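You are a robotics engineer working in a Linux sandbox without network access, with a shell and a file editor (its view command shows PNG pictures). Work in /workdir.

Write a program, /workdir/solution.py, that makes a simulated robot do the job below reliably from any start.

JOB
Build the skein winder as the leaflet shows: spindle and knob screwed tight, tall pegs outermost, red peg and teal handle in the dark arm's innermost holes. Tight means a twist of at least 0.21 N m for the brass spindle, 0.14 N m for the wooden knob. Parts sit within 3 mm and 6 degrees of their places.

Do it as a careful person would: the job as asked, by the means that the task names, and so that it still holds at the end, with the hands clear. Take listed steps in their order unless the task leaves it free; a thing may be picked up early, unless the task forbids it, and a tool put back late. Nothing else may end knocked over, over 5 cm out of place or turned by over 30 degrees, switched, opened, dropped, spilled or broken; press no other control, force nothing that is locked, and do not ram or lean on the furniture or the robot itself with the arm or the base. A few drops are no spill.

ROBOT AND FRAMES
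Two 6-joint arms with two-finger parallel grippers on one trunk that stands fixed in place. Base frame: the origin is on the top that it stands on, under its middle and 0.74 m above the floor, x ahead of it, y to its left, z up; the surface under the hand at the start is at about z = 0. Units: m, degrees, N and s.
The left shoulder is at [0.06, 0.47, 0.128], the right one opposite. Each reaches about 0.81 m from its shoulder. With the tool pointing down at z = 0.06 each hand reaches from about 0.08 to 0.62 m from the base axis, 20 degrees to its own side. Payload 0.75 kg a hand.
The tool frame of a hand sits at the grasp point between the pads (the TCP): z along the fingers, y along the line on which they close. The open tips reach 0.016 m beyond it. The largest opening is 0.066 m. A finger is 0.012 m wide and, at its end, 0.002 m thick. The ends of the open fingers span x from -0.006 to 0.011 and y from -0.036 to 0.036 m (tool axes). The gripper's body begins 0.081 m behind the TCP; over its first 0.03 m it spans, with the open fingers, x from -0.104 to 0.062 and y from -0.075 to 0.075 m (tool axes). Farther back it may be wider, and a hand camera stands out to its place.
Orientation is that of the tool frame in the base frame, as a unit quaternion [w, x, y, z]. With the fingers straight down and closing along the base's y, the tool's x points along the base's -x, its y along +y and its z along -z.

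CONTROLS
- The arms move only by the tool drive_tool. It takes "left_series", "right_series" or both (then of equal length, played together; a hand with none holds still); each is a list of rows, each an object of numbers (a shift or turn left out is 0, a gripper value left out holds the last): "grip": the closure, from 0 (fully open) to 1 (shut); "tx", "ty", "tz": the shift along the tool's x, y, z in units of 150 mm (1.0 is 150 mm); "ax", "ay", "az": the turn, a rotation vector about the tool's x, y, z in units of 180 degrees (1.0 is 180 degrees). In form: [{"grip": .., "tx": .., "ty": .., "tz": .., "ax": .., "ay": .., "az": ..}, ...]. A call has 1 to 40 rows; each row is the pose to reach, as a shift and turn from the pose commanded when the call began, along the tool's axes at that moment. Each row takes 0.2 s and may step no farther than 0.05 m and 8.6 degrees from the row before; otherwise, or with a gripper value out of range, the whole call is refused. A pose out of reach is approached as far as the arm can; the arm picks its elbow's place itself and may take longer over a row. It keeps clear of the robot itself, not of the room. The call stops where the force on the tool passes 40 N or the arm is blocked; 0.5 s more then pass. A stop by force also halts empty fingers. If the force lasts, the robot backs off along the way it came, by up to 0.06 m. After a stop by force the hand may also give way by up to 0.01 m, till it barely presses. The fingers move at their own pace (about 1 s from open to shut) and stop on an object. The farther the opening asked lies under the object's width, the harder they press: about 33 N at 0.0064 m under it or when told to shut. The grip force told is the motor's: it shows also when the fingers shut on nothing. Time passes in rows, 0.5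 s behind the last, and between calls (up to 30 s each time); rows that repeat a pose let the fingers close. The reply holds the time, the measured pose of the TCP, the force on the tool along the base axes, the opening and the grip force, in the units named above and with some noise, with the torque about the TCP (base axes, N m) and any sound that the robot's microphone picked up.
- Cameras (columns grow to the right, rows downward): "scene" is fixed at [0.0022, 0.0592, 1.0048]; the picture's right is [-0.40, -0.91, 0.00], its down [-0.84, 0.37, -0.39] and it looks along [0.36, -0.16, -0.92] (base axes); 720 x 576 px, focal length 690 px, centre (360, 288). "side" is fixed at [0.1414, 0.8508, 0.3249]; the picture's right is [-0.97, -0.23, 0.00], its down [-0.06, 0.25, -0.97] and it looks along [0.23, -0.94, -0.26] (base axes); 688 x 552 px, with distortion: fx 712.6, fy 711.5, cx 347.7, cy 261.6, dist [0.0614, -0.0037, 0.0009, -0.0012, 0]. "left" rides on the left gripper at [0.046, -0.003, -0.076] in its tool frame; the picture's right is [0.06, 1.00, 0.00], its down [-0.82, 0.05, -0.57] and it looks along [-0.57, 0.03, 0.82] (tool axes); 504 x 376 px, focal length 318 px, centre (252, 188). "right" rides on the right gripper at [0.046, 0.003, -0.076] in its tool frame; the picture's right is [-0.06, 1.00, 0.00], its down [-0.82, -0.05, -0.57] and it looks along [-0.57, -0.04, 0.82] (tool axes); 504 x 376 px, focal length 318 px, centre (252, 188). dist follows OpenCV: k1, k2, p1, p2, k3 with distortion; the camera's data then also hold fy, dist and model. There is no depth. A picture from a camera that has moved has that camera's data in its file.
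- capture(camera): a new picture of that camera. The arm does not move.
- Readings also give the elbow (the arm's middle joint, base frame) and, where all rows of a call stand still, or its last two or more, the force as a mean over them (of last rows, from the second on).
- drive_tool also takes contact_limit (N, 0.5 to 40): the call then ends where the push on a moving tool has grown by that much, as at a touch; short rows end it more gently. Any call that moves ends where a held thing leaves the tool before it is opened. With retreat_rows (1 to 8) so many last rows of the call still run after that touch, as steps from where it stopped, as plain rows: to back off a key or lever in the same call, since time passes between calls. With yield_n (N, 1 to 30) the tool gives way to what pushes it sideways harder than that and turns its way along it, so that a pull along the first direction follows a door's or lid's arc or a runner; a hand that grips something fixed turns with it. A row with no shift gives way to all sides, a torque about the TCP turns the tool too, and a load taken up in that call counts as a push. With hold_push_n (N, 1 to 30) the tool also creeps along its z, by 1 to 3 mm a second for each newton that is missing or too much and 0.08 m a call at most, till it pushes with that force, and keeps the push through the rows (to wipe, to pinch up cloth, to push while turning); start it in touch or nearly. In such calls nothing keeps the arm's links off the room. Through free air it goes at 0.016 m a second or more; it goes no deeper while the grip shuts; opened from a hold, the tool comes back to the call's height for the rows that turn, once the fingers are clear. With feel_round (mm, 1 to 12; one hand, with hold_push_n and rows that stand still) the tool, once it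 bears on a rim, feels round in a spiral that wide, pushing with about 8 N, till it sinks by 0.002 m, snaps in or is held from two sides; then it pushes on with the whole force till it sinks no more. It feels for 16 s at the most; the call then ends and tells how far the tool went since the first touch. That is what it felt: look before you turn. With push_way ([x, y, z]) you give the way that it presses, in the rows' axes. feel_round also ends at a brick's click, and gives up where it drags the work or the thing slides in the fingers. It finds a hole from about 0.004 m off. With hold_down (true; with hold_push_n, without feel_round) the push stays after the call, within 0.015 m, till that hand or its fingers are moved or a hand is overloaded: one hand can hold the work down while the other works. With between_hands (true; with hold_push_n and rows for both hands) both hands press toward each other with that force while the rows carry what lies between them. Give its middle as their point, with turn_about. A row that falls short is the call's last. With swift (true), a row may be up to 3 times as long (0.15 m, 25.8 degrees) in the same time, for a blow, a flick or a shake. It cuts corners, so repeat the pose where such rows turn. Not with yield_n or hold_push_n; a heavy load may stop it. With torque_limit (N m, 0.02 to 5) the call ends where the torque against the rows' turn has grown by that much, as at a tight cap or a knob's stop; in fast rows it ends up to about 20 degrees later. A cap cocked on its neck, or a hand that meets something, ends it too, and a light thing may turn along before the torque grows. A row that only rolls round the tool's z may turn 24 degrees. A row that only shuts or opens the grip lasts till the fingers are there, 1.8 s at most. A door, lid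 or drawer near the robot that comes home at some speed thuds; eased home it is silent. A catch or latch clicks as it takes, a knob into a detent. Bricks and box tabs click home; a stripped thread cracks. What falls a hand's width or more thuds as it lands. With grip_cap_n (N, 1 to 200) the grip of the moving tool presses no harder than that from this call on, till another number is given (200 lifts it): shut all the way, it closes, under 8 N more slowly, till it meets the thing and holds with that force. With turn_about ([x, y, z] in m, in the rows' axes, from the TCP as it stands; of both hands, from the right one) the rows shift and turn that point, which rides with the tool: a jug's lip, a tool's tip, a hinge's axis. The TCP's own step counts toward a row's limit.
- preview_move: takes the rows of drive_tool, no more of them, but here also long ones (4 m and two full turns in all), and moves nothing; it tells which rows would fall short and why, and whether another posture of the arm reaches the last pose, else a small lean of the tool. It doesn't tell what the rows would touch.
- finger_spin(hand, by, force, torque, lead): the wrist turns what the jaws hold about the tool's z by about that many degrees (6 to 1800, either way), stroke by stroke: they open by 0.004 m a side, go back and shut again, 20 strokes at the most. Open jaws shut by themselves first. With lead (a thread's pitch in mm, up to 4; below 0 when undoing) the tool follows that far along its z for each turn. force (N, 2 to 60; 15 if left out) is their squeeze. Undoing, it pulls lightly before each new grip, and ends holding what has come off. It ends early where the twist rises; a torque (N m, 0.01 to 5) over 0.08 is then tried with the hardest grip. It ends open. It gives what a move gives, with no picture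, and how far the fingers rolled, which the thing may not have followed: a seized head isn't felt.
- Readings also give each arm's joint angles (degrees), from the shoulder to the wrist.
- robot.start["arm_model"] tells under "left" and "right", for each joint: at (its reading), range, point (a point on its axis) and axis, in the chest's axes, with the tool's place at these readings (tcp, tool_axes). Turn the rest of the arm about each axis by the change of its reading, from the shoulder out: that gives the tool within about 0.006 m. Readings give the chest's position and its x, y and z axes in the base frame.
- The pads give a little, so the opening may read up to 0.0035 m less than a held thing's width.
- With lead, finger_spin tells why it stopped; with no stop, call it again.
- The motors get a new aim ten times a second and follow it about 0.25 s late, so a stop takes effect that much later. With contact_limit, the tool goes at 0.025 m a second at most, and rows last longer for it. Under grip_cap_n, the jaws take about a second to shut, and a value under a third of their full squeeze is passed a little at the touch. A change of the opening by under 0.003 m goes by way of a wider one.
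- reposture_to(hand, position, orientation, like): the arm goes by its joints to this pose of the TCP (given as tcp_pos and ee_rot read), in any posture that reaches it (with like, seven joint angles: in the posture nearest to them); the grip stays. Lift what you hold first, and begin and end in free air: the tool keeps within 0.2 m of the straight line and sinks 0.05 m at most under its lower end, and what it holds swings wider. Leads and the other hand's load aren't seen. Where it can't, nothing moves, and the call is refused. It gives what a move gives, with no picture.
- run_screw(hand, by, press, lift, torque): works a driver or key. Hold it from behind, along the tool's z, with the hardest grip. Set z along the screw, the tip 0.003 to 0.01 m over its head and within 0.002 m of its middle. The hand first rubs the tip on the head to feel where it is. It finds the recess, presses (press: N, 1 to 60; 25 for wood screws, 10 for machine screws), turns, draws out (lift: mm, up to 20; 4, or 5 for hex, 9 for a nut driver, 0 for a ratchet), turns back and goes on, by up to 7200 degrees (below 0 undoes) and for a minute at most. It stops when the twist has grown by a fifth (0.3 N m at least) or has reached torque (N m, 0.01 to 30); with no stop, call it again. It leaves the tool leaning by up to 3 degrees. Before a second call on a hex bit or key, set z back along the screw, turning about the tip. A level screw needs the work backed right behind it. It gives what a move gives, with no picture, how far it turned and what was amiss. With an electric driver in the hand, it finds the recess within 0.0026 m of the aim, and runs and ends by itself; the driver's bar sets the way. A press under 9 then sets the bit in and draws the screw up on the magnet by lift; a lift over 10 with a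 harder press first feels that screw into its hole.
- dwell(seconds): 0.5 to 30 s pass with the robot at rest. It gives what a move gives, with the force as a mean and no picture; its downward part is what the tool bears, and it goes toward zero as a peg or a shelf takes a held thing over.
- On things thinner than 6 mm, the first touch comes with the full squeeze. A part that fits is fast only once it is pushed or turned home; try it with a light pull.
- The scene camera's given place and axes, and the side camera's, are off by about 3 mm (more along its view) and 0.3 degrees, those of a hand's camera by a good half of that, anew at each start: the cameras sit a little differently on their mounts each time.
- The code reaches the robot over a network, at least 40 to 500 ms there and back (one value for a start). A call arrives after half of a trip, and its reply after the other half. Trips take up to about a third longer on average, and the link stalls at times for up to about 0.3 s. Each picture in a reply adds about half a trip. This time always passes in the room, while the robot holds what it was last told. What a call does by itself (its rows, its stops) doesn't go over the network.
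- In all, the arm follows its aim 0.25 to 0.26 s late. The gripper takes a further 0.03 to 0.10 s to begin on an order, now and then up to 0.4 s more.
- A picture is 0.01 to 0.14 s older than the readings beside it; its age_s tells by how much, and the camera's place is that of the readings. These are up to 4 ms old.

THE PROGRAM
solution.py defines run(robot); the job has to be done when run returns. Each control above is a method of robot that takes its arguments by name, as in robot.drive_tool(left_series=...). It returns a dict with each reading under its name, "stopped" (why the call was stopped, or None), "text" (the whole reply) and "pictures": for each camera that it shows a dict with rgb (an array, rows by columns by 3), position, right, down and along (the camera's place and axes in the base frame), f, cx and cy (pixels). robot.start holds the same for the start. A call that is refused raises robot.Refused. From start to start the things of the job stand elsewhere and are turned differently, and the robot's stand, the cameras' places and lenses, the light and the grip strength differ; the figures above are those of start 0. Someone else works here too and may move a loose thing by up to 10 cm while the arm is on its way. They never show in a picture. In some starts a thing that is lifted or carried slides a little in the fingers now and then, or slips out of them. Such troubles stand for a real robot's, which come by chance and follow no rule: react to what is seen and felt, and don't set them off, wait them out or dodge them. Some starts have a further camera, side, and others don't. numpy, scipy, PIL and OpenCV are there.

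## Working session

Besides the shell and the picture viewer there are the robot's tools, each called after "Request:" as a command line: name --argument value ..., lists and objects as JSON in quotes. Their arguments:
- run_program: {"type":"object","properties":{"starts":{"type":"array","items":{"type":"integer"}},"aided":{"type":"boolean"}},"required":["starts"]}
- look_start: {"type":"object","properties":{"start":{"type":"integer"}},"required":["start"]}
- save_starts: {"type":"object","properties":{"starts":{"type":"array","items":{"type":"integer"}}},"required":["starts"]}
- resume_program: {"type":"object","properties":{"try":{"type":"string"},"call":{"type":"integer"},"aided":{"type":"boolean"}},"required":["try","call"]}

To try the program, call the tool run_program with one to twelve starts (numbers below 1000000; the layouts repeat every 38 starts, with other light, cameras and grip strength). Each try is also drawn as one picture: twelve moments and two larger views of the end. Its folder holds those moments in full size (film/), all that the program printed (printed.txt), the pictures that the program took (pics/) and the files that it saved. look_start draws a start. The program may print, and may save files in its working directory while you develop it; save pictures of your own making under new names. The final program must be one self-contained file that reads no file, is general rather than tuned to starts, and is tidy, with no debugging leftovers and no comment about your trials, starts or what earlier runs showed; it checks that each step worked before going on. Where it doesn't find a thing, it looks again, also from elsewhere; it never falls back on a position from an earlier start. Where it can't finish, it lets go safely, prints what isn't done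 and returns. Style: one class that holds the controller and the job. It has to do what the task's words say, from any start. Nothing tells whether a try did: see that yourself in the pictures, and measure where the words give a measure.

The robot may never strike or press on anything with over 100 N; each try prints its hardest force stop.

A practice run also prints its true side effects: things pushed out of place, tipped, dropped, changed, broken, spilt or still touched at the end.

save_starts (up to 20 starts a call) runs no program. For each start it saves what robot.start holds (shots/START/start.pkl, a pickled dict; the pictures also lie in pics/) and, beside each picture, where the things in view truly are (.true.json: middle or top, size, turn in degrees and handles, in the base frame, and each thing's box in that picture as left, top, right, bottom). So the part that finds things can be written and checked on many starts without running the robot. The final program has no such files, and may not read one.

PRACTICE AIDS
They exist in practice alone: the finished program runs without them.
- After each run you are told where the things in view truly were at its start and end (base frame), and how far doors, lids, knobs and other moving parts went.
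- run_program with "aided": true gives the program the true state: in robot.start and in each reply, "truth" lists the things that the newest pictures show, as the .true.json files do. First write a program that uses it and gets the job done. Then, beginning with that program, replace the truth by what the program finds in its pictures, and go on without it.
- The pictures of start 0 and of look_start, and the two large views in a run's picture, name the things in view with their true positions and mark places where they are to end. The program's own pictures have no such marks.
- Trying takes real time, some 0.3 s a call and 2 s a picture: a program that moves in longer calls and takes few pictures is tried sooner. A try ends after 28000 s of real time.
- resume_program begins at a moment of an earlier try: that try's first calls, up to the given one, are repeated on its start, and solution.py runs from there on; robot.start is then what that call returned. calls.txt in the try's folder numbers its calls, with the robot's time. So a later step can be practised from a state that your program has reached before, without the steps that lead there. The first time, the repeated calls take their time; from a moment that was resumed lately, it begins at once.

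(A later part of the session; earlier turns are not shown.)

```bash
cd /workdir; cat src/b_est.py src/c_find.py
```

```text
class WinderBuilder:
    """The controller and the job."""

    def __init__(self, robot):
        self.robot = robot
        self.random = np.random.default_rng(0)
        self.reply = robot.start
        self.nodes, self.covariance = {}, np.zeros((0, 0))
        self.arms, self.neutral = {}, {}
        self.add("scene", None, camera_pose(robot.start["pictures"]["scene"]), spread((3, 3, 7), 0.35))
        for hand in HANDS:
            arm = self.arms[hand] = SimpleNamespace(holds=None, held_width=0.0, push=0.0, way=np.zeros(6))
            self.read(hand)
            arm.aim = arm.reading
            camera = camera_pose(robot.start["pictures"][hand])
            arm.mount = frame(LENS[hand], arm.reading[:3, :3].T @ camera[:3, :3])
            arm.bias = frame(apply(arm.reading, LENS[hand]) - camera[:3, 3])
            self.add(hand + " base", None, frame(SHOULDER[hand]), spread(3, 0.5))
            self.add(hand + " joints", None, np.zeros(6), np.array([1.5, 1, 1.2, 4, 2, 3.5]) * DEG)
            self.add(hand + " tool", hand, np.eye(4), DRIFT)
            self.add(hand + " camera", hand + " tool", arm.mount, spread(2.5, 0.3))
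        self.start_job()

    # ------------------------------------------------------------ the filter

    def add(self, name, parent, local, sigma):
        """Enters a frame into the filter, placed in its parent's frame."""
        size = len(self.covariance)
        if name not in self.nodes:
            self.nodes[name] = SimpleNamespace(rows=slice(size, size + 6), lost=False)
            self.covariance = np.pad(self.covariance, (0, 6))
        node = self.nodes[name]
        node.parent, node.local = parent, local
        self.covariance[node.rows] = self.covariance[:, node.rows] = 0
        self.covariance[node.rows, node.rows] = np.diag(np.square(sigma))

    def locate(self, name):
        """The pose of a frame, and how it moves with the filter's errors."""
        if name is None:
            return np.eye(4), np.zeros((6, len(self.covariance)))
        if name in HANDS:
            arm, offsets = self.arms[name], self.nodes[name + " joints"]
            base, motion = self.locate(name + " base")
            frames = arm_frames(arm.joints + offsets.local)
            motion[:, offsets.rows] = adjoint(base) @ joint_twists(frames)
            return base @ frames[-1] @ inv(frame(SHOULDER[name]) @ arm_frames(arm.joints)[-1]) @ arm.reading, motion
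        node = self.nodes[name]
        pose, motion = self.locate(node.parent)
        pose = pose @ node.local
        motion[:, node.rows] = adjoint(pose)
        return pose, motion

    def pose(self, name):
        return self.locate(name)[0]

    def relative(self, viewer, name):
        (origin, origin_motion), (pose, motion) = self.locate(viewer), self.locate(name)
        return inv(origin) @ pose, adjoint(inv(pose)) @ (motion - origin_motion)

    def attach(self, name, parent):
        """From now on the frame moves with this parent."""
        node = self.nodes[name]
        node.local, motion = self.relative(parent, name)
        node.parent = parent
        across = motion @ self.covariance
        across[:, node.rows] = across @ motion.T
        self.covariance[node.rows], self.covariance[:, node.rows] = across, across.T

    def loosen(self, name, about, sigma, keep=1.0):
        """Adds doubt along the axes of the frame about, and forgets what is known along those not kept."""
        rows = self.nodes[name].rows
        change = adjoint(inv(self.pose(name)) @ about)
        kept = change * np.asarray(keep) @ np.linalg.inv(change)
        self.covariance[rows] = kept @ self.covariance[rows]
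        self.covariance[:, rows] = self.covariance[:, rows] @ kept.T
        self.covariance[rows, rows] += change * np.square(sigma) @ change.T

    def put(self, name, pose):
        node = self.nodes[name]
        node.local = inv(self.pose(node.parent)) @ pose

    def fuse(self, viewer, name, fit):
        """Updates the filter with a fitted pose of a frame as the viewer sees it."""
        before = {key: node.local for key, node in self.nodes.items()}
        error = np.zeros(len(self.covariance))
        for _ in range(3):
            pose, motion = self.relative(viewer, name)
            cross = self.covariance @ motion.T
            gain = cross @ np.linalg.inv(np.eye(6) + fit.weight @ motion @ cross)
            error = gain @ (fit.pull - fit.weight @ (twist_of(inv(fit.pose) @ pose) - motion @ error))
            for key, node in self.nodes.items():
                step = error[node.rows]
                node.local = before[key] + step if key.endswith("joints") else before[key] @ screw(step)
        self.covariance -= gain @ fit.weight @ cross.T
        self.covariance = (self.covariance + self.covariance.T) / 2

    def surprise(self, viewer, name, fit):
        """The squared Mahalanobis distance of a fit from what the filter expects."""
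        pose, motion = self.relative(viewer, name)
        doubt = motion @ self.covariance @ motion.T
        pull = fit.pull - fit.weight @ twist_of(inv(fit.pose) @ pose)
        scaled = np.linalg.solve(np.eye(6) + fit.weight @ doubt, pull)
        return scaled @ np.linalg.solve(fit.weight + np.eye(6), pull)

    def known(self, name):
        node = self.nodes.get(name)
        return name not in SHAPES or node is not None and not node.lost and self.known(node.parent)

    def parts(self):
        return [name for name in SHAPES if self.known(name)]

    # ------------------------------------------------------------ seeing

    def view_of(self, camera, picture):
        rgb = picture["rgb"].astype(np.float32)
        view = SimpleNamespace(
            camera=camera if camera == "scene" else camera + " camera", rgb=rgb, focal=picture["f"], maps={},
            centre=np.array([picture["cx"], picture["cy"]]) - 0.5, size=np.array(rgb.shape[1::-1]))
        tone = tones(cv2.GaussianBlur(rgb, (0, 0), 0.7))
        coarse = tone[::4, ::4].reshape(-1, 3)
        plain = coarse[(np.abs(coarse[:, 1:] - self.neutral.get(camera, np.zeros(3))[1:]).max(1) < 0.25)
                       & (coarse[:, 0] > np.percentile(coarse[:, 0], 97) - 0.5)]
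        if camera not in self.neutral or len(plain) > 0.15 * len(coarse):
            self.neutral[camera] = np.median(plain if len(plain) else coarse, 0)
        view.tone = tone - self.neutral[camera].astype(np.float32)
        if camera in HANDS:
            arm = self.arms[camera]
            arm.reading = arm.bias @ camera_pose(picture) @ inv(arm.mount)
            fingers = np.zeros(rgb.shape[:2], np.uint8)
            for side in FINGERS:
                for piece in FINGERS[side]:
                    points = apply(inv(self.nodes[view.camera].local), piece.points + [0, side * arm.opening / 2, 0])
                    pixels = project(view, np.maximum(points, [-1, -1, 0.008]))
                    cv2.fillConvexPoly(fingers, cv2.convexHull(pixels.astype(np.int32)), 1)
            near = cv2.dilate(fingers, np.ones((25, 25)))
            blind = (fingers & (colour_match(view.tone - np.float32([0.5, 0, 0]), "robot") > 0.4)
                     | near & (colour_match(view.tone + np.float32([0.35, 0, 0]), "robot") > 0.4))
        else:
            blind = cv2.morphologyEx((colour_match(view.tone, "robot") > 0.4).astype(np.uint8), cv2.MORPH_OPEN,
                                     np.ones((7, 7)))
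        view.blind = cv2.dilate(blind, np.ones((5, 5))).astype(np.float32)
        return view

    def edge_map(self, view, blur):
        """The picture's structure tensor at one scale."""
        if blur not in view.maps:
            smooth = cv2.GaussianBlur(contrast(view.rgb), (0, 0), blur)
            dx, dy = (cv2.Sobel(smooth, -1, *order) * (blur / 3) for order in ((1, 0), (0, 1)))
            tensor = np.dstack([(dx * dx).sum(2), 2 * (dx * dy).sum(2), (dy * dy).sum(2)])
            view.maps[blur] = tensor * (cv2.GaussianBlur(view.blind, (0, 0), blur / 2) < 0.1)[..., None]
        return view.maps[blur]

    def colour_map(self, view, colour, blur=0):
        if (colour, blur) not in view.maps:
            if blur:
                match = cv2.GaussianBlur(self.colour_map(view, colour), (0, 0), blur)
            elif colour == "print":
                darker = cv2.morphologyEx(view.tone[..., 0], cv2.MORPH_BLACKHAT, np.ones((31, 31)))
                match = np.clip(darker / 0.2 - 0.4, 0, 1) * (1 - view.blind)
            elif colour == "brass":
                match = np.maximum(colour_match(view.tone, colour), colour_match(view.tone, "glint"))
            else:
                match = colour_match(view.tone, colour)
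            view.maps[colour, blur] = match
        return view.maps[colour, blur]

    def in_sight(self, view, name, pose, others):
        """The outline and core points of a part that the picture should show, or None if they are too few."""
        shape, eye = SHAPES[name], inv(pose)[:3, 3]
        edge, tangents = outline_points(shape, eye, max(np.linalg.norm(eye) * 4 / view.focal, MM))
        points = np.vstack([edge, shape.core])
        seen = apply(pose, points)
        pixels = project(view, seen)
        on_edge = np.arange(len(points)) < len(edge)
        front = ~on_edge
        front[on_edge] = ~hidden_by(shape, eye, edge)
        shown = front & (seen[:, 2] > 0.03) & (np.minimum(pixels, view.size - 1 - pixels).min(1) > 3)
        shown &= sample(view.blind, np.clip(pixels, -9, 9999)) < 0.01
        for other, place in others.items():
            if other != name and shown.any():
                rays = seen[shown] / np.linalg.norm(seen[shown], axis=1)[:, None]
                size = SHAPES[other].end + SHAPES[other].side + SHAPES[other].top
                if np.linalg.norm(np.cross(rays, place[:3, 3]), axis=1).min() < size:
                    shown[shown] = ~hidden_by(SHAPES[other], inv(place)[:3, 3], apply(inv(place), seen[shown]))
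        chosen = np.flatnonzero(shown & on_edge)
        chosen = chosen[np.unique(np.floor(pixels[chosen] / 2) @ [1, 1000], return_index=True)[1]]
        if len(chosen) < 10:
            return None
        ways = project(view, apply(pose, edge[chosen] + 1e-4 * tangents[chosen])) - pixels[chosen]
        normals = ways[:, ::-1] * [-1, 1] / (np.linalg.norm(ways, axis=1)[:, None] + 1e-12)
        return SimpleNamespace(points=edge[chosen], pixels=pixels[chosen], normals=normals,
                               core=points[shown & ~on_edge], share=shown[on_edge].sum() / front[on_edge].sum())

    def search(self, view, name, pose, doubt, sight):
        """Coarse to fine search, within the doubt, for the pose at which edges and colour match best."""
        thin = slice(None, None, len(sight.points) // 120 + 1)
        points, normals = np.vstack([sight.points[thin], sight.core]), sight.normals[thin]
        values, vectors = np.linalg.eigh(doubt)
        root = vectors * np.sqrt(np.maximum(values, 0))
        motion = pixel_motion(view, pose, points).reshape(-1, 6) @ root
        values, vectors = np.linalg.eigh(motion.T @ motion / len(points))
        root, reach = root @ vectors, np.sqrt(np.maximum(values, 1e-9))
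        facing = np.c_[normals[:, 0] ** 2, normals[:, 0] * normals[:, 1], normals[:, 1] ** 2].astype(np.float32)
        best, width = np.zeros((1, 6)), np.full(6, 1.3)
        for blur in (8, 4, 2, 1):
            if reach.max() < blur * 1.2 or blur > max(np.ptp(sight.pixels, axis=0).min() / 5, 2):
                continue
            tried = np.vstack([best, best[self.random.integers(len(best), size=900)]
                               + self.random.normal(size=(900, 6)) * width])
            twists = tried @ root.T
            moved = points @ Rotation.from_rotvec(twists[:, 3:]).as_matrix().transpose(0, 2, 1) + twists[:, None, :3]
            pixels = np.clip(project(view, apply(pose, moved)), -9, 9999)
            edges = (sample(self.edge_map(view, blur), pixels[:, :len(normals)]) * facing).sum(2)
            score = np.minimum(np.sqrt(np.maximum(edges, 0)) / 0.3, 1).mean(1) - 0.004 * (tried ** 2).sum(1)
            if len(sight.core):
                colours = sample(self.colour_map(view, SHAPES[name].colour, blur), pixels[:, len(normals):], 0.3)
                score += 0.5 * colours.mean(1)
            best, width = tried[np.argsort(-score)[:25]], np.minimum(0.8 * blur / reach, 0.6)
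        return pose @ screw(root @ best[0])

    def fit(self, view, name, expected, doubt, others):
        """Fits a part's outline to a picture, starting from a pose expected with this covariance."""
        sight = self.in_sight(view, name, expected, others)
        if sight is None:
            return None
        pose = self.search(view, name, expected, doubt, sight)
        for reach in (4, 3, 2):
            sight = self.in_sight(view, name, pose, others)
            if sight is None:
                return None
            offsets, clear = find_edges(view, sight.pixels, sight.normals, reach)
            motion = np.einsum("ni,nij->nj", sight.normals, pixel_motion(view, pose, sight.points))
            away, step = twist_of(inv(expected) @ pose), np.zeros(6)
            for softness in (reach / 2, reach / 4, reach / 5, reach / 5):
                trust = clear / (1 + ((offsets - motion @ step) / softness) ** 2) / (0.25 + len(offsets) / 250)
                weight, pull = motion.T * trust @ motion, motion.T * trust @ offsets
                step = np.linalg.solve(np.eye(6) + doubt @ weight, doubt @ pull - away)
            pose = pose @ screw(step)
        middle = sight.points.mean(0)
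        ray = np.r_[middle - inv(pose)[:3, 3], 0, 0, 0] * 0.1 * MM / np.linalg.norm(sight.points.std(0))
        change = adjoint(frame(middle))
        floor = change * spread(0.08 + 0.3 * np.linalg.norm(pose[:3, 3]), 0.12) ** 2 @ change.T + np.outer(ray, ray)
        damp = np.linalg.inv(np.eye(6) + weight @ floor)
        edges = (clear * np.exp(-0.5 * ((offsets - motion @ step) / 0.6) ** 2)).mean()
        colours = self.colour_map(view, SHAPES[name].colour)
        colour = sample(colours, project(view, apply(pose, sight.core))).mean() if len(sight.core) else 0.4
        edges *= 1.25 if name == "spindle" else 1
        return SimpleNamespace(pose=pose, weight=damp @ weight, pull=damp @ (pull - weight @ step), edges=edges,
                               colour=colour, count=len(offsets), share=sight.share,
                               score=edges * min(1, 0.65 + colour))

    def others_in(self, view):
        camera = inv(self.pose(view.camera))
        return {name: camera @ self.pose(name) for name in self.parts()}

    def track(self, view, name, boldness=1.0):
        """Updates a part from a picture: True if it is seen, False if it is missing, None if out of sight."""
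        known = self.covariance.copy()
        self.shake(name, boldness)
        expected, motion = self.relative(view.camera, name)
        doubt, self.covariance = motion @ self.covariance @ motion.T, known
        fit = self.fit(view, name, expected, doubt, self.others_in(view))
        self.noted(view, name, fit)
        if fit is None or fit.share < 0.15 and fit.count < (20 if fit.score > 0.75 else 40):
            return None
        moved = self.surprise(view.camera, name, fit) > 16
        if fit.score < GOOD_FIT + 0.15 * moved - 0.12 * bool(self.holder_of(name) or name in TALL_PEGS):
            return False if fit.share > 0.4 else None
        if moved:
            self.shake(name, 2 * boldness)
        self.fuse(view.camera, name, fit)
        return True

    def noted(self, view, name, fit):
        pass

    def shake(self, name, boldness=1.0):
        """Allows for the ways in which a part, and all that it rests on, can get out of place unnoticed."""
        node, pose = self.nodes[name], self.pose(name)
        if node.parent is None:
            self.loosen(name, frame(pose[:3, 3]), spread((2, 2, 0), (0, 0, 1.5)) * boldness)
        elif node.parent.endswith("tool"):
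            self.loosen(name, self.pose(node.parent), spread((1.5, 0, 2), (0.3, 2, 0.3)) * boldness)
        else:
            self.loosen(name, pose, spread(0.2, np.array([1, 1, 3]) * boldness if name == "pale arm" else 0.25))
            self.shake(node.parent, boldness)

    def take_in(self, view):
        """Updates all parts that a picture shows, the largest first; tells which of them were seen."""
        others = self.others_in(view)
        sights = {name: self.in_sight(view, name, pose, others) for name, pose in others.items() if name != "leaflet"}
        names = sorted((name for name in sights if sights[name]), key=lambda name: -len(sights[name].points))
        seen = {name: self.track(view, name) for name in names}
        if any(seen.values()):
            seen.update({name: self.track(view, name) for name in names if seen[name] is False})
        return seen

    def look(self, camera):
        view = self.view_of(camera, self.robot.capture(camera=camera)["pictures"][camera])
        view.seen = self.take_in(view)
        return view

    def read(self, hand):
        arm, (w, x, y, z) = self.arms[hand], self.reply[hand + "_ee_rot"]
        arm.reading = frame(self.reply[hand + "_tcp_pos"], Rotation.from_quat([x, y, z, w]).as_matrix())
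        arm.joints = np.delete(self.reply[hand + "_joint angles"], 2) * DEG * JOINT_SIGN[hand]
        arm.opening = self.reply[hand + "_gripper_width"]

    def drift(self, hand, distance):
        """The arm's unexplained error changes as the arm moves."""
        node, kept = self.nodes[hand + " tool"], np.exp(-distance / 0.2)
        node.local = screw(twist_of(node.local) * kept)
        self.loosen(hand + " tool", self.pose(hand + " tool"), DRIFT * np.sqrt(1 - kept ** 2), kept)


    # ------------------------------------------------------------ finding things anew

    def covered(self, view, names):
        """The pixels that these parts fill."""
        mask, others = np.zeros(view.blind.shape, np.uint8), self.others_in(view)
        for name in names:
            cloud = SHAPES[name].cloud
            seen = apply(others[name], cloud if SHAPES[name].profile is not None
                         else np.vstack([cloud, cloud * [1, 1, 0]]))
            seen = seen[seen[:, 2] > 0.02]
            if len(seen):
                cv2.fillConvexPoly(mask, cv2.convexHull(project(view, seen).round().astype(np.int32)), 1)
        return cv2.dilate(mask, np.ones((3, 3)))

    def free_colour(self, view, name):
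        """Where the part's colour shows and no other known part accounts for it."""
        known = [other for other in self.parts() if other != name and (other != "board" or name in BARS)]
        return self.colour_map(view, SHAPES[name].colour) * (1 - self.covered(view, known))

    def strange(self, view, name):
        """Where the picture shows neither the table nor another known part."""
        known = [other for other in self.parts() if other != name]
        return (1 - self.colour_map(view, "table")) * (1 - self.covered(view, known))

    def large_guesses(self, view, name, floor):
        """The likeliest poses of a bar, the board or the leaflet, by colour inside and none around."""
        shape, camera, sheet = SHAPES[name], inv(self.pose(view.camera)), name == "leaflet"
        match = cv2.GaussianBlur(self.free_colour(view, name), (0, 0), 3 if sheet else 1)
        places = grid((*TABLE[0], floor), (*TABLE[1], floor), 0.012 if sheet else 0.006)
        if not sheet:
            middle = project(view, apply(camera, places + [0, 0, shape.top]))
            places = places[sample(cv2.dilate(match, np.ones((5, 5))), np.clip(middle[:, None], -9, 9999))[:, 0] > 0.4]
        core, found = shape.core[::len(shape.core) // 30 + 1], []
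        for yaw in np.arange(-9, 10, 3) * DEG if sheet else np.arange(-90, 90, 3) * DEG:
            rest = turn("z", yaw) @ shape.rests[0]
            points = apply(camera, places)[:, None] + apply(rest, np.vstack([core, shape.halo])) @ camera[:3, :3].T
            if len(places):
                values = sample(match, np.clip(project(view, points), -9, 9999), 0.1)
                score = values[:, :len(core)].mean(1) - values[:, len(core):].mean(1)
                found += [(score[k], frame(places[k]) @ rest) for k in np.argsort(-score)[:30]]
        guesses = []
        for score, pose in sorted(found, key=lambda item: -item[0]):
            if score > 0.1 and all(np.linalg.norm((pose - other)[:3, 3]) > 0.025 for other in guesses):
                guesses.append(pose)
        return guesses[:10] * 4 if sheet else guesses[:4] * 2

    def small_guesses(self, view, name):
        """Poses in which a small part might rest, at the likeliest spots of its colour."""
        shape, camera = SHAPES[name], self.pose(view.camera)
        match, middle = self.free_colour(view, name), shape.core.mean(0)
        size = max(shape.side, shape.top / 6) * view.focal / camera[2, 3]
        if name == "knob":
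            darker = cv2.morphologyEx(view.tone[..., 0], cv2.MORPH_BLACKHAT, np.ones((int(3 * size) | 1,) * 2))
            match = match * np.clip(darker / 0.3, 0, 1)
        around = np.maximum(match, self.strange(view, name))
        spots = cv2.GaussianBlur(match, (0, 0), 0.5 * size) - cv2.GaussianBlur(around, (0, 0), 1.8 * size)
        pixels = peaks(spots, 40, int(3 * size) | 1)
        places = back_project(view, camera, pixels, middle[2])
        inside = ((places[:, :2] > TABLE[0]) & (places[:, :2] < TABLE[1])).all(1)
        guesses = []
        for pixel in pixels[inside][:5 if name == "knob" else 3]:
            for rest in shape.rests:
                for yaw in np.arange(0, 360, 360 if abs(rest[2, 2]) > 0.9 else 30) * DEG:
                    pose = turn("z", yaw) @ rest
                    centre = apply(pose, middle)
                    floor = self.floor_at(back_project(view, camera, pixel[None], centre[2] + 0.018)[0])
                    place = back_project(view, camera, pixel[None], centre[2] + floor)[0]
                    guesses.append(shift(*(place - centre)[:2], floor) @ pose)
        return guesses

    def floor_at(self, point):
        if "board" not in self.parts():
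            return 0.0
        x, y, _ = np.abs(apply(inv(self.pose("board")), point))
        return SHAPES["board"].top if x < SHAPES["board"].end and y < SHAPES["board"].side else 0.0

    def seek(self, view, name, floor=0.0):
        """The best fit of a part that may rest anywhere in the picture, or None."""
        shape = SHAPES[name]
        large = shape.profile is None
        camera, motion = self.locate(view.camera)
        others, best = self.others_in(view), None
        match = self.free_colour(view, name) if large else self.strange(view, name)
        guesses = self.large_guesses(view, name, floor) if large else self.small_guesses(view, name)
        if name in self.nodes and self.nodes[name].parent == "board":
            guesses.append(self.pose(name))
        for pose in guesses:
            if large and name in self.nodes and self.pose(name)[:3, 0] @ pose[:3, 0] < 0:
                pose = pose @ turn("z", np.pi)
            about = frame(apply(pose, shape.core.mean(0)))
            reach = max(3, 0.08 * shape.top / MM)
            sigma = spread((6, 6, 0.1), (0.05, 0.05, 2)) if large else spread((reach, reach, 0.2), (0.3, 0.3, 12))
            if name == "leaflet":
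                sigma = spread((8, 8, 3), (0.5, 2, 2))
            change, shake = adjoint(inv(pose) @ about) * sigma, adjoint(inv(pose)) @ motion
            fit = self.fit(view, name, inv(camera) @ pose, change @ change.T + shake @ self.covariance @ shake.T,
                           others)
            if fit is None or fit.share < 0.4:
                continue
            hull = cv2.convexHull(project(view, apply(fit.pose, shape.cloud)).round().astype(np.int32))
            inside = cv2.fillConvexPoly(np.zeros(match.shape, np.uint8), hull, 1)
            ring = cv2.dilate(inside, np.ones((11, 11))) > cv2.dilate(inside, np.ones((3, 3)))
            likeness = min(1, 0.3 + fit.colour) * (1 - 0.8 * match[ring].mean())
            fit.merit = fit.edges * (fit.edges ** 3 if name == "leaflet" else likeness)
            self.noted(view, name, fit)
            if fit.merit > (best.merit if best else GOOD_FIT - 0.05):
                best, fit.guess, fit.about, fit.sigma = fit, pose, about, sigma
        return best

    def find(self, view, name):
        """Enters a part anew if the picture shows it anywhere."""
        fit = self.seek(view, name)
        if fit:
            self.add(name, None, fit.guess, np.zeros(6))
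            self.nodes[name].lost = False
            self.loosen(name, fit.about, fit.sigma * [2, 2, 1, 1, 1, 1])
            self.fuse(view.camera, name, fit)
        return bool(fit)

    def find_winder(self, view):
        """Finds the winder by its uppermost bar, if it is not where it was."""
        top = [name for name in self.built if name in BARS][-1]
        if view.seen.get(top) is not False:
            return
        was, self.nodes["foot"].lost = self.pose(top), True
        fit = self.seek(view, top, was[2, 3])
        self.nodes["foot"].lost = False
        if fit:
            now = self.pose(view.camera) @ fit.pose
            spun = turn("z", heading(now[:3, 0]) - heading(was[:3, 0]))
            if "pale arm" in self.built and np.linalg.norm((now - was)[:2, 3]) < 0.015:
                self.add("pale arm", "spindle", spun @ self.nodes["pale arm"].local, spread(0.3, (1, 1, 2)))
                spun = np.eye(4)
            moved = shift(*now[:2, 3]) @ spun @ shift(*-was[:2, 3])
            self.add("foot", None, moved @ self.pose("foot"), spread((4, 4, 0.1), (0.05, 0.05, 2)))
            view.seen = self.take_in(view)

    def stock_board(self, view):
        """Enters the washers and tall pegs, which stand at the board's two ends."""
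        white, seen = self.colour_map(view, "white", 1), inv(self.pose(view.camera)) @ self.pose("board")
        washers = np.array(list(WASHERS.values())) * MM
        ends = [sample(white, project(view, apply(seen, washers * [way, 1, 1] + [0, 0.008, 0.003]))).sum()
                for way in (1, -1)]
        if ends[1] > ends[0]:
            self.add("board", None, self.pose("board") @ turn("z", np.pi), spread((4, 4, 0.1), (0.05, 0.05, 1)))
        for name, place in {**WASHERS, **TALL_PEGS}.items():
            self.add(name, "board", frame(np.array(place) * MM), spread(0.5, 0.5))

    def find_all(self, view):
        """Searches a picture for every thing whose place is not known; tells which are still missing."""
        for name in ("leaflet", "board") + BARS[::-1] + tuple(WASHERS) + tuple(TALL_PEGS) + SMALL_PARTS:
            new = name not in self.nodes
            if name not in (*WASHERS, *TALL_PEGS) if new else self.nodes[name].lost:
                if self.find(view, name) and new and name == "board":
                    self.stock_board(view)

    def map_clutter(self, view):
        """Points on the things that are no part of the job: each as tall as the scene picture allows."""
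        grey = cv2.GaussianBlur(view.tone[..., 0], (0, 0), 1.2)
        marked = (cv2.morphologyEx(grey, cv2.MORPH_GRADIENT, np.ones((3, 3))) > 0.09)
        marked = (marked | (self.colour_map(view, "table") < 0.3)).astype(np.uint8)
        pixels = np.argwhere(view.blind)
        robot = pixels[back_project(view, self.pose("scene"), pixels[:, ::-1], 0)[:, 0] < BACK_OF_TABLE]
        explained = self.covered(view, self.parts())
        explained[tuple(robot.T)] = 1
        marked[cv2.dilate(explained, np.ones((13, 13))) > 0] = 0
        for operation, size in ((cv2.MORPH_CLOSE, 21), (cv2.MORPH_OPEN, 13)):
            marked = cv2.morphologyEx(marked, operation, cv2.getStructuringElement(cv2.MORPH_ELLIPSE, (size, size)))
        points = grid((0.1, -0.56, 0), (0.74, 0.56, 0), 0.012)[:, None] + np.outer(np.arange(10) * 0.02, [0, 0, 1])
        pixels = np.clip(project(view, apply(inv(self.pose("scene")), points)), 0, view.size - 1)
        filled = np.logical_and.accumulate(sample(marked, pixels) > 0, 1)
        self.clutter = points[filled & (points[..., 2] < np.where(points[..., 0] > BACK_OF_TABLE, 0.19, 0.07))]
```

```bash
cd /workdir; cat src/d_move.py src/f_job.py
```

```text
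    # ------------------------------------------------------------ moving

    def tool(self, hand):
        return self.pose(hand + " tool")

    def joints_for(self, hand, tool):
        """The true joint angles at which the tool has this pose."""
        return arm_joints(inv(self.pose(hand + " base")) @ tool @ inv(self.nodes[hand + " tool"].local))

    def digest(self, hand, reply, aim):
        """Takes in a reply.  The downward push is read from the shoulder's torque, less its friction.

        After a stop the robot has made the measured pose its commanded one."""
        arm, self.reply = self.arms[hand], reply
        before = arm.reading
        for side in HANDS:
            self.read(side)
        moved = twist_of(inv(before) @ arm.reading)
        self.drift(hand, np.linalg.norm(moved[:3]) + 0.1 * np.linalg.norm(moved[3:]))
        wrist, force = arm_frames(arm.joints)[4][:3, 3], np.array(reply[hand + "_ft_force"])
        lever = np.hypot(*wrist[:2])
        arm.push = force[2] - (force[:2] @ wrist[:2] * wrist[2] / lever + SHOULDER_FRICTION) / lever
        self.halted = reply["stopped"] or "out of reach" in reply["text"] and "it is out of reach"
        if self.halted:
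            aim, arm.way = arm.reading, np.zeros(6)
        arm.aim = aim
        if arm.holds and arm.opening < arm.held_width - 0.007:
            name, arm.holds = arm.holds, None
            self.attach(name, None)
            self.nodes[name].lost = True
            raise Setback(f"the {name} is not in the hand")

    def drive(self, hand, aims, step=0.035, rest=0, grip=None, **options):
        """Drives through commanded poses in short rows; tells whether it got through."""
        arm = self.arms[hand]
        rows = []
        for start, end in itertools.pairwise([arm.aim, *aims]):
            way = twist_of(inv(start) @ end)
            count = int(max(np.linalg.norm(way[:3]) / step, np.linalg.norm(way[3:]) / (8 * DEG))) + 1
            rows += [blend(start, end, (k + 1) / count) for k in range(count)]
        rows += rows[-1:] * rest
        while rows:
            twists = [twist_of(inv(arm.aim) @ row) for row in rows[:40]]
            count = next((k for k, twist in enumerate(twists) if np.linalg.norm(twist[3:]) > 2.6), len(twists))
            series = [dict(zip(("tx", "ty", "tz", "ax", "ay", "az"), (twist / ROW_UNITS).tolist()),
                           **({} if grip is None else {"grip": grip})) for twist in twists[:count]]
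            self.digest(hand, self.robot.drive_tool(**{hand + "_series": series}, **options), rows[count - 1])
            if self.halted:
                return False
            rows = rows[count:]
        return True

    def follow(self, hand, path, kick=0.4, gain=1.0, **options):
        """Takes the true tool along a path of joint angles, allowing for the joints' friction."""
        arm = self.arms[hand]
        last = self.joints_for(hand, self.tool(hand))
        aim, aims = arm_joints(inv(frame(SHOULDER[hand])) @ arm.aim), []
        for joints in path:
            change = wrap(joints - last)
            way = np.where(np.abs(change) > 0.03 * DEG, np.sign(change), arm.way)
            aim = aim + gain * change + (way - arm.way) * DEAD_BAND * kick
            aim[2] = max(aim[2], 16 * DEG)
            arm.way, last = way, joints
            aims.append(frame(SHOULDER[hand]) @ arm_frames(aim)[-1])
        return self.drive(hand, aims, **options)

    def line(self, hand, goal, step=0.02, **options):
        """Moves the tool straight to a pose."""
        start = self.tool(hand)
        way = twist_of(inv(start) @ goal)
        count = int(max(np.linalg.norm(way[:3]) / step, np.linalg.norm(way[3:]) / (5 * DEG))) + 1
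        return self.follow(hand, [self.joints_for(hand, blend(start, goal, (k + 1) / count)) for k in range(count)],
                           **options)

    def settle(self, hand, goal, point=(0, 0, 0), within=0.5 * MM, height=1.5 * MM, tries=10):
        """Corrects the tool until a point that it carries is where it would be at the goal."""
        for attempt in range(tries + 1):
            tool = self.tool(hand)
            miss = apply(goal, point) - apply(tool, point)
            askew = np.linalg.norm(twist_of(inv(tool) @ goal)[3:])
            if np.hypot(*miss[:2]) < within and abs(miss[2]) < height and askew < within / MM * 1.2 * DEG:
                return True
            if attempt < tries:
                self.follow(hand, [self.joints_for(hand, goal)], kick=0.33 * 0.9 ** attempt)
        return False

    def turns_to(self, hand, goal, point):
        """Turns of four joints that take a carried point to its place at the goal, and how far each moves it.

        Waist and wrist see to the sideways miss and the heading, the shoulder to the height."""
        tool = self.tool(hand)
        spot = apply(tool, point)
        twists = self.locate(hand)[1][:, self.nodes[hand + " joints"].rows]
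        effects = np.vstack([twists[:3] + np.cross(twists[3:].T, spot).T, twists[5] * 0.04])
        miss = np.r_[apply(goal, point) - spot, twist_of(goal @ inv(tool))[5] * 0.04]
        levers = np.linalg.norm(effects, axis=0)
        third = max((4, 3, 2), key=lambda k: abs(np.linalg.det(effects[:, [0, 1, k, 5]])) / levers[k] * (k + 4))
        turns = np.zeros(6)
        turns[[0, 1, third, 5]] = np.linalg.solve(effects[:, [0, 1, third, 5]], miss)
        return turns, np.abs(turns) * levers

    def trim(self, hand, goal, point, within=0.45 * MM, tries=6):
        """Sets waist and wrist so that the shoulder alone, which spoils no aim, can finish the move."""
        for _ in range(tries):
            turns, ways = self.turns_to(hand, goal, point)
            wanted = (ways > within) & (np.arange(6) != 1)
            if not wanted.any() or not self.follow(hand, [self.joints_for(hand, self.tool(hand)) + turns * wanted]):
                return

    def dip(self, hand, distance, step=0.004):
        """Lowers the command by the shoulder alone."""
        arm = self.arms[hand]
        aim = arm_joints(inv(frame(SHOULDER[hand])) @ arm.aim)
        aim[1] += distance / np.hypot(*(arm.reading[:3, 3] - SHOULDER[hand])[:2])
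        arm.way = np.where(np.arange(6) == 1, float(distance > 0), arm.way)
        self.drive(hand, [frame(SHOULDER[hand]) @ arm_frames(aim)[-1]], step=step)

    def bear(self, hand, force):
        """Presses down with about this force; a little below zero takes the weight off."""
        for _ in range(int(4 + abs(force) / 5)):
            missing = force - self.arms[hand].push
            if abs(missing) < 1.8:
                return
            self.dip(hand, np.clip(missing / STIFFNESS, -0.008, 0.004))

    def set_fingers(self, hand, opening, **options):
        grip = float(np.clip(1 - opening / FULL_OPENING, 0, 1))
        self.drive(hand, [self.arms[hand].aim], rest=1, grip=grip, **options)

    # ------------------------------------------------------------ keeping clear

    def obstacles(self, hand, skip=()):
        """Points on everything that this hand and its load must not touch."""
        skip = {*skip, self.arms[hand].holds}
        return np.vstack([self.fixtures, self.clutter]
                         + [apply(self.pose(name), SHAPES[name].cloud) for name in self.parts() if name not in skip])

    def reach(self, hand, tool):
        """The joint angles for a tool pose, or None if the arm cannot take it with room to spare."""
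        joints, (low, high) = self.joints_for(hand, tool), JOINT_RANGE + self.nodes[hand + " joints"].local
        return None if (joints < low).any() or (joints > high).any() or self.elbow_out(hand, joints) else joints

    @staticmethod
    def elbow_out(hand, joints):
        """Whether the upper arm leans out over the side of the table."""
        return np.sin(joints[1]) * np.sin(joints[0]) * np.sign(SHOULDER[hand][1]) > 0.22

    def clearance(self, tool, opening, points, load=None):
        """The room around the hand; the fingers and the load, given as (shape, pose in the tool), need less."""
        local = apply(inv(tool), points)
        local = local[((local - [0, 0, -0.07]) ** 2).sum(1) < 0.26 ** 2]
        palm = apply(tool, np.vstack([piece.points for piece in PALM]))
        room = [0.06, palm[:, 2].min(), palm[:, 1].min() - TABLE[0][1] + 0.01]
        if len(local):
            room += [distance_to(piece, local) for piece in PALM]
            room += [distance_to(piece, local - [0, side * opening / 2, 0]) + 0.008
                     for side in FINGERS for piece in FINGERS[side]]
        if load:
            shape, place = load
            body = apply(tool @ place, shape.box.points)
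            room += [distance_to(shape.box, apply(inv(tool @ place), points)) + 0.008, body[:, 1].min() - TABLE[0][1]]
        return min(room)

    def load_of(self, hand):
        name = self.arms[hand].holds
        return name and (SHAPES[name], self.nodes[name].local)

    def lowest(self, hand, tool):
        """The height of the lowest point of the fingers and their load."""
        load = self.load_of(hand)
        below = [apply(tool @ load[1], load[0].box.points)[:, 2].min()] if load else []
        return min([*apply(tool, TIP_EDGE)[:, 2], *below])

    def raised(self, hand, tool, rise):
        """The tool lifted, and drawn in or let out as far as the arm's reach demands."""
        outward = np.r_[(tool[:3, 3] - SHOULDER[hand])[:2], 0]
        outward /= np.linalg.norm(outward)
        for move in sorted(np.arange(-0.16, 0.17, 0.02), key=abs):
            pose = frame(outward * move + [0, 0, rise]) @ tool
            if self.reach(hand, pose) is not None:
                return pose
        return shift(z=rise) @ tool

    def route(self, hand, goal, rises, swing):
        """Joint angles for going up, across and down; swing pushes the middle of the way outward."""
        start = self.tool(hand)
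        tops = [self.raised(hand, pose, rise) for pose, rise in zip((start, goal), rises)]
        legs = [[self.joints_for(hand, blend(low, top, share)) for share in np.linspace(0, 1, int(rise / 0.025) + 2)]
                for low, top, rise in zip((start, goal), tops, rises)]
        first, last = legs[0][-1], legs[1][-1]
        shares = np.linspace(0, 1, int(np.max(np.abs(last - first) * [0.5, 0.5, 0.4, 0.2, 0.2, 0.2]) / 0.025) + 3)
        across = [first + (last - first) * s + swing * np.sin(np.pi * s) * np.array([0, 1, -1.3, 0, 0.3, 0])
                  for s in shares[1:-1]]
        bounds = np.vstack([legs[0][0], legs[1][0], JOINT_RANGE + self.nodes[hand + " joints"].local])
        return np.clip(legs[0][1:] + across + legs[1][::-1], bounds.min(0), bounds.max(0))

    def plan_way(self, hand, goal, opening):
        """The lowest way to a pose in free air that keeps well clear of everything."""
        points, load = self.obstacles(hand), self.load_of(hand)
        base, ends = self.pose(hand + " base"), (self.tool(hand), goal)

        def room_at(tool):
            return min(self.clearance(tool, opening, points, load), self.lowest(hand, tool) + 0.008)

        spare, best = [room_at(pose) for pose in ends], None
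        floors = [self.lowest(hand, pose) for pose in ends]
        for level, swing in itertools.product(min(floors) + np.arange(0, 0.25, 0.03), (0, 0.25)):
            path = self.route(hand, goal, [max(level - floor, 0) for floor in floors], swing)
            margin = 0.0
            for joints in path:
                tool = base @ arm_frames(joints)[-1]
                need = min(0.035, *(room - 0.003 + 0.25 * np.linalg.norm((tool - pose)[:3, 3])
                                    for room, pose in zip(spare, ends)))
                margin = min(margin, room_at(tool) - need, -0.03 * self.elbow_out(hand, joints))
            if best is None or margin > best[0] + 0.002:
                best = margin, path
            if margin >= 0:
                break
        return best[1]

    def travel(self, hand, goal):
        """Takes the tool to a pose in free air; an empty hand opens on the way."""
        arm = self.arms[hand]
        opening, grip = (arm.opening, None) if arm.holds else (FULL_OPENING, 0.0)
        for _ in range(3):
            if self.follow(hand, self.plan_way(hand, goal, opening), rest=1, grip=grip):
                self.settle(hand, goal, within=3 * MM, height=4 * MM, tries=2)
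                return
            if self.reply["stopped"]:
                break
        raise Setback(f"the {hand} arm was stopped on its way: {self.halted}")

    def park(self, hand):
        goal = pointing(SHOULDER[hand] + [0.2, 0.03, 0.14], 0)
        if np.linalg.norm((self.tool(hand) - goal)[:3, 3]) > 0.03:
            self.travel(hand, goal)

    def view_from(self, hand, point, distance, swivel=0.0, lean=10 * DEG):
        """Takes a picture of a point from about this distance, with the wrist turned about this way."""
        outward, points, best = heading(point - SHOULDER[hand]), self.obstacles(hand), None
        ray = np.array([-0.36, 0, 0.93])
        for yaw, tilt, more in itertools.product(np.arange(-120, 121, 30) * DEG, np.arange(-15, 61, 15) * DEG,
                                                 (0, 0.05, 0.1, 0.17)):
            cost = abs(yaw - swivel) * 0.5 + abs(tilt - lean) + 6 * more
            tool = pointing(point, outward + yaw, tilt) @ frame(-ray * (distance + more) - LENS[hand])
            if (best is None or cost < best[0]) and self.reach(hand, tool) is not None:
                room = min(self.clearance(tool, FULL_OPENING, points, self.load_of(hand)), self.lowest(hand, tool))
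                if room > 0.035:
                    best = cost, tool
        if best is None:
            return None
        self.travel(hand, best[1])
        return self.look(hand)

    # ------------------------------------------------------------ the job

    def start_job(self):
        self.steps, self.built, self.clutter = leaflet_steps(), [], np.zeros((0, 3))
        self.fixtures = np.vstack([column(0, 0, 0.025, 0.5), column(0, 0, 0.045, 0.05)]
                                  + [column(*SHOULDER[hand][:2], *size) for hand in HANDS
                                     for size in ((0.06, 0.16), (0.119, 0.085))])

    def survey(self, *needed):
        """Looks over the table; for what the scene camera does not show, the hands' cameras search too."""
        for hand in HANDS:
            self.park(hand)
        view = self.look("scene")
        if self.built:
            self.find_winder(view)
        for name, seen in view.seen.items():
            if seen is False and self.nodes[name].parent is None and name not in self.built:
                self.find(view, name)
        self.find_all(view)
        self.map_clutter(view)
        for peg in [name for name in self.built if name in PEGS and not view.seen.get(name)]:
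            close = self.look_closely(peg)
            if close and not close.seen.get(peg) and self.track(close, peg, 2) is False:
                self.nodes[peg].lost = True
                self.built.remove(peg)
        for hand, side in zip(HANDS, (1, -1)):
            for x, y in itertools.product((0.15, 0.33, 0.5), (0.05, 0.3)):
                if not all(map(self.known, needed)):
                    self.park(HANDS[hand == "left"])
                    view = self.view_from(hand, np.array([x, side * y, 0]), 0.28)
                    self.find_all(view or self.look("scene"))
        for hand in HANDS:
            self.park(hand)
        for name in needed:
            if not self.known(name):
                raise Setback(f"the {name} is nowhere to be seen")

    def calibrate(self):
        """Looks at the parts in several postures, which reveals the errors of the arms and their cameras."""
        for hand, names in (("left", ("pale arm", "cross foot", "foot", "cross foot", "pale arm")),
                            ("right", ("board", "foot", "board", "foot", "board"))):
            views = ((0.3, 0, 10), (0.22, 80, 0), (0.2, 0, 35), (0.2, -80, 15), (0.17, 0, 0))
            for name, (distance, swivel, lean) in zip(names, views):
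                self.view_from(hand, self.pose(name)[:3, 3], distance, swivel * DEG, lean * DEG)
            self.park(hand)

    @staticmethod
    def crowding(sites, yaw, boxes, clouds):
        """How much level boxes (half lengths), centred at each of the sites, would crowd the things with these points."""
        total = 0
        for name, cloud in clouds.items():
            cloud = cloud[cloud[:, 2] < 0.16]
            cloud = cloud[np.unique(np.round(cloud[:, :2] / 0.008) @ [1, 1000], return_index=True)[1]]
            local = np.abs((cloud[:, :2] - sites[:, None]) @ turn("z", yaw)[:2, :2])
            room = np.min([np.linalg.norm(np.maximum(local - box, 0), axis=2).min(1) for box in boxes], 0)
            moving = 0.02 if name in (*BARS, "knob") else 0.05 if name in SMALL_PARTS else 0.3
            total += np.maximum(0.03 - room, 0) ** 2 / 0.03 + moving * (room < 0.006)
        return total

    def clouds(self, names):
        clouds = {name: apply(self.pose(name), SHAPES[name].cloud) for name in names if self.known(name)}
        return {**clouds, "room": np.vstack([self.fixtures, self.clutter])}

    def arm_crowding(self, sites, yaw):
        """How much the winder's arms would crowd what is still about when they go on."""
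        return self.crowding(sites, yaw, [(0.16, 0.025), (0.025, 0.16)], self.clouds(("leaflet", "knob", *PEGS)))

    def choose_site(self):
        """Where to build: clear of other things and within easy reach of both arms."""
        sites = grid((0.17, -0.14), (0.42, 0.14), 0.01)
        left, right = (np.linalg.norm(sites - SHOULDER[hand][:2], axis=1) for hand in HANDS)
        strain = 0.05 * np.maximum(right - 0.47, 0) + 0.1 * np.maximum(left - 0.55, 0)
        strain += 13 * np.maximum(0.225 - np.linalg.norm(sites, axis=1), 0) ** 2
        sites, strain = (values[(right < 0.54) & (left < 0.62)] for values in (sites, strain))
        yaws, feet = np.arange(0, 180, 10) * DEG, [(0.11, 0.018), (0.018, 0.11)]
        strain += np.min([self.arm_crowding(sites, yaw) for yaw in yaws[:9]], 0)
        others = self.clouds(SHAPES.keys() - {"foot", "cross foot"})
        fingers = corners((-45, -25, 25, 45), (-30, 30), (0,))
        second = {"cross foot": apply(self.pose("cross foot"), np.vstack([SHAPES["cross foot"].cloud, fingers]))}
        costs = np.array([strain + self.crowding(sites, yaw, feet, others) + self.crowding(sites, yaw, feet[:1], second)
                          for yaw in yaws])
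        yaw, site = np.unravel_index(costs.argmin(), costs.shape)
        return shift(*sites[site]) @ turn("z", yaws[yaw])

    def choose_heading(self):
        """The pose of the pale arm on the spindle: over the foot, unless another heading leaves more room."""
        foot, spindle = self.pose("foot"), self.pose("spindle")
        yaw = min(np.arange(-90, 90, 10) * DEG, key=lambda yaw: 0.002 * abs(np.sin(2 * yaw)) + 1e-4 * abs(yaw)
                  + self.arm_crowding(foot[None, :2, 3], heading(foot[:3, 0]) + yaw)[0])
        return shift(z=0.041) @ turn("z", heading(foot[:3, 0]) - heading(spindle[:3, 0]) + yaw)

    def look_closely(self, name):
        point = apply(self.pose(name), SHAPES[name].core.mean(0))
        hand = min(HANDS, key=lambda side: np.linalg.norm(point - SHOULDER[side]) + bool(self.arms[side].holds))
        self.park(HANDS[hand == "left"])
        return self.view_from(hand, point, 0.16, lean=15 * DEG)

    def examine(self, name):
        """Takes a close look at a small part to tell which way up it rests."""
        if name not in BARS and self.nodes[name].parent is None and (view := self.look_closely(name)):
            self.find(view, name)

    def resting_step(self, step):
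        """A move to a free spot on the table from which the part is easier to put in, or nearer the right way up."""
        name, node = step.part, self.nodes[step.part]
        points, spots = self.obstacles(HANDS[0], [name]), grid((0.14, -0.36), (0.44, 0.36), 0.02)
        if name != "foot":
            site = (self.pose("foot") if self.built else self.steps[0].place)[:2, 3]
            points = np.vstack([points, *(column(*site, radius, 0.01) for radius in (0.03, 0.06, 0.09, 0.12))])
        room = np.array([np.linalg.norm(points[:, :2] - spot, axis=1).min() for spot in spots])
        chosen = []
        for spot in spots[np.argsort(0.15 * np.abs(spots[:, 1]) - room)]:
            if len(chosen) < 5 and all(np.linalg.norm(spot - other) > 0.09 for other in chosen):
                chosen.append(spot)
        steady = name in BARS or name in WASHERS or name == "knob" and self.pose(name)[2, 2] > -0.7
        rest = SHAPES[name].rests[0 if steady else -1]

        def effort(move):
            apart = distance_to(SHAPES[name].box, apply(inv(move.place), points * [1, 1, 0] + [0, 0, 0.01]))
            cost = self.plan_pick(move).cost + 100 * max(0.03 - apart, 0) if apart > 0.005 else np.inf
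            kept = node.parent, node.local
            if np.isfinite(cost):
                node.parent, node.local = None, move.place
                stand_up = fitting(name, None, shift(*move.place[:2, 3]))
                cost += min(self.plan_pick(stand_up if name == "knob" and not steady else step).cost, 30)
                node.parent, node.local = kept
            return cost

        yaws = np.arange(0, 360, 360 if steady and name not in BARS else 45) * DEG
        moves = [fitting(name, None, shift(*spot) @ turn("z", yaw) @ rest) for spot in chosen for yaw in yaws]
        best = min(moves, key=effort)
        if np.isinf(effort(best)):
            return min((fitting(name, None, shift(*spot)) for spot in chosen), key=effort)
        return best

    def take(self, step, plan):
        """Picks the part up as planned, unless it is in the hand already, and puts it where the step has it."""
        if np.isinf(plan.cost):
            raise Setback(f"the {step.part} cannot be picked up")
        self.plan_note(step.part, plan, any(step is s for s in self.steps))
        if plan.grasp is not None:
            self.grip(step.part, plan)
            self.lift(plan.hand, max(0.035, step.gate + 0.01))
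            self.look(plan.hand)
        if step.on:
            self.find_winder(self.look("scene"))
        self.carry(plan.hand, step)
        (self.plug if step.part in PEGS and step.on else self.seat)(plan.hand, step)

    def set_aside(self, step):
        move = self.resting_step(step)
        plan = self.plan_pick(move)
        self.take(move, plan)
        self.release(plan.hand, move)

    def make_room(self, step):
        """Sets aside the loose parts that lie where this part is to go."""
        place = inv(self.pose(step.on) @ step.place)
        for other in self.steps[len(self.built) + 1:]:
            if self.known(other.part) and self.nodes[other.part].parent is None and not self.holder_of(step.part):
                pose = place @ self.pose(other.part)
                near = step.part == "foot" and other.part in PEGS and pose[2, 2] < 0.7 and np.hypot(*pose[:2, 3]) < 0.19
                if near or distance_to(SHAPES[step.part].box, apply(pose, SHAPES[other.part].cloud)) < 0.004:
                    self.examine(other.part)
                    self.set_aside(other)

    def prepare(self, step):
        """A plan for picking the part up; where there is none, the part is first laid down anew."""
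        for _ in range(3):
            self.examine(step.part)
            plan = self.plan_pick(step)
            if np.isfinite(plan.cost):
                return plan
            self.set_aside(step)
        return self.plan_pick(step)

    def plan_note(self, *a):
        pass

    def screw_in(self, step):
        """Sets the part into its thread, unless it is there already, and screws it tight from above."""
        name = step.part
        if self.nodes[name].parent != step.on:
            plan = self.prepare(step)
            self.take(step, plan)
            if self.tool(plan.hand)[2, 2] > -0.99:
                self.release(plan.hand, step)
        if not self.holder_of(name):
            plan = self.plan_pick(step)
            if np.isinf(plan.cost):
                raise Setback(f"the {name} cannot be gripped from above")
            self.grip(name, plan)
        hand = self.holder_of(name)
        tight = self.screw_home(hand, step)
        self.release(hand, step)
        if not tight or self.height_of(step) > 0.003:
            raise Setback(f"the {name} is not screwed home")

    def install(self, step):
        name = step.part
        if name in ("foot", "pale arm"):
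            step.place = self.choose_site() if name == "foot" else self.choose_heading()
        if name in BARS:
            self.make_room(step)
        if name in TIGHT:
            self.screw_in(step)
        else:
            plan = self.prepare(step)
            self.take(step, plan)
            self.release(plan.hand, step)
        if step.on:
            self.add(name, step.on, step.place @ step.spin, spread(0.3, 2 if name in PEGS else 0.3))
        self.built.append(name)

    def recover(self, step, attempt):
        """Gets the hands clear after a setback and looks where things are now; then tries another grip."""
        for hand, arm in self.arms.items():
            if not arm.holds and arm.opening < 0.04:
                self.set_fingers(hand, min(arm.opening + 0.02, FULL_OPENING))
            if self.lowest(hand, self.tool(hand)) < 0.12:
                self.lift(hand, 0.04)
        self.survey(step.part)
        for other in self.steps:
            if self.known(other.part) and self.holder_of(other.part) and (other is not step or attempt > 1):
                self.set_aside(other)

    def persist(self, action, step=None):
        """Does something, and after a setback recovers and does it again."""
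        for attempt in range(6):
            try:
                if attempt and step:
                    self.recover(step, attempt)
                return action()
            except Setback as setback:
                self.step_note(f"SETBACK {setback}", "left", None)
                trouble = setback
        raise trouble

    def build(self):
        self.persist(lambda: self.survey(*SHAPES.keys() - {"leaflet"}))
        self.persist(self.calibrate)
        for _ in range(4):
            for step in self.steps:
                if step.part not in self.built:
                    self.persist(lambda: self.install(step), step)
            self.persist(self.survey)
            if len(self.built) == len(self.steps):
                return
        raise Setback("pegs keep coming out")


def run(robot):
    WinderBuilder(robot).build()
```

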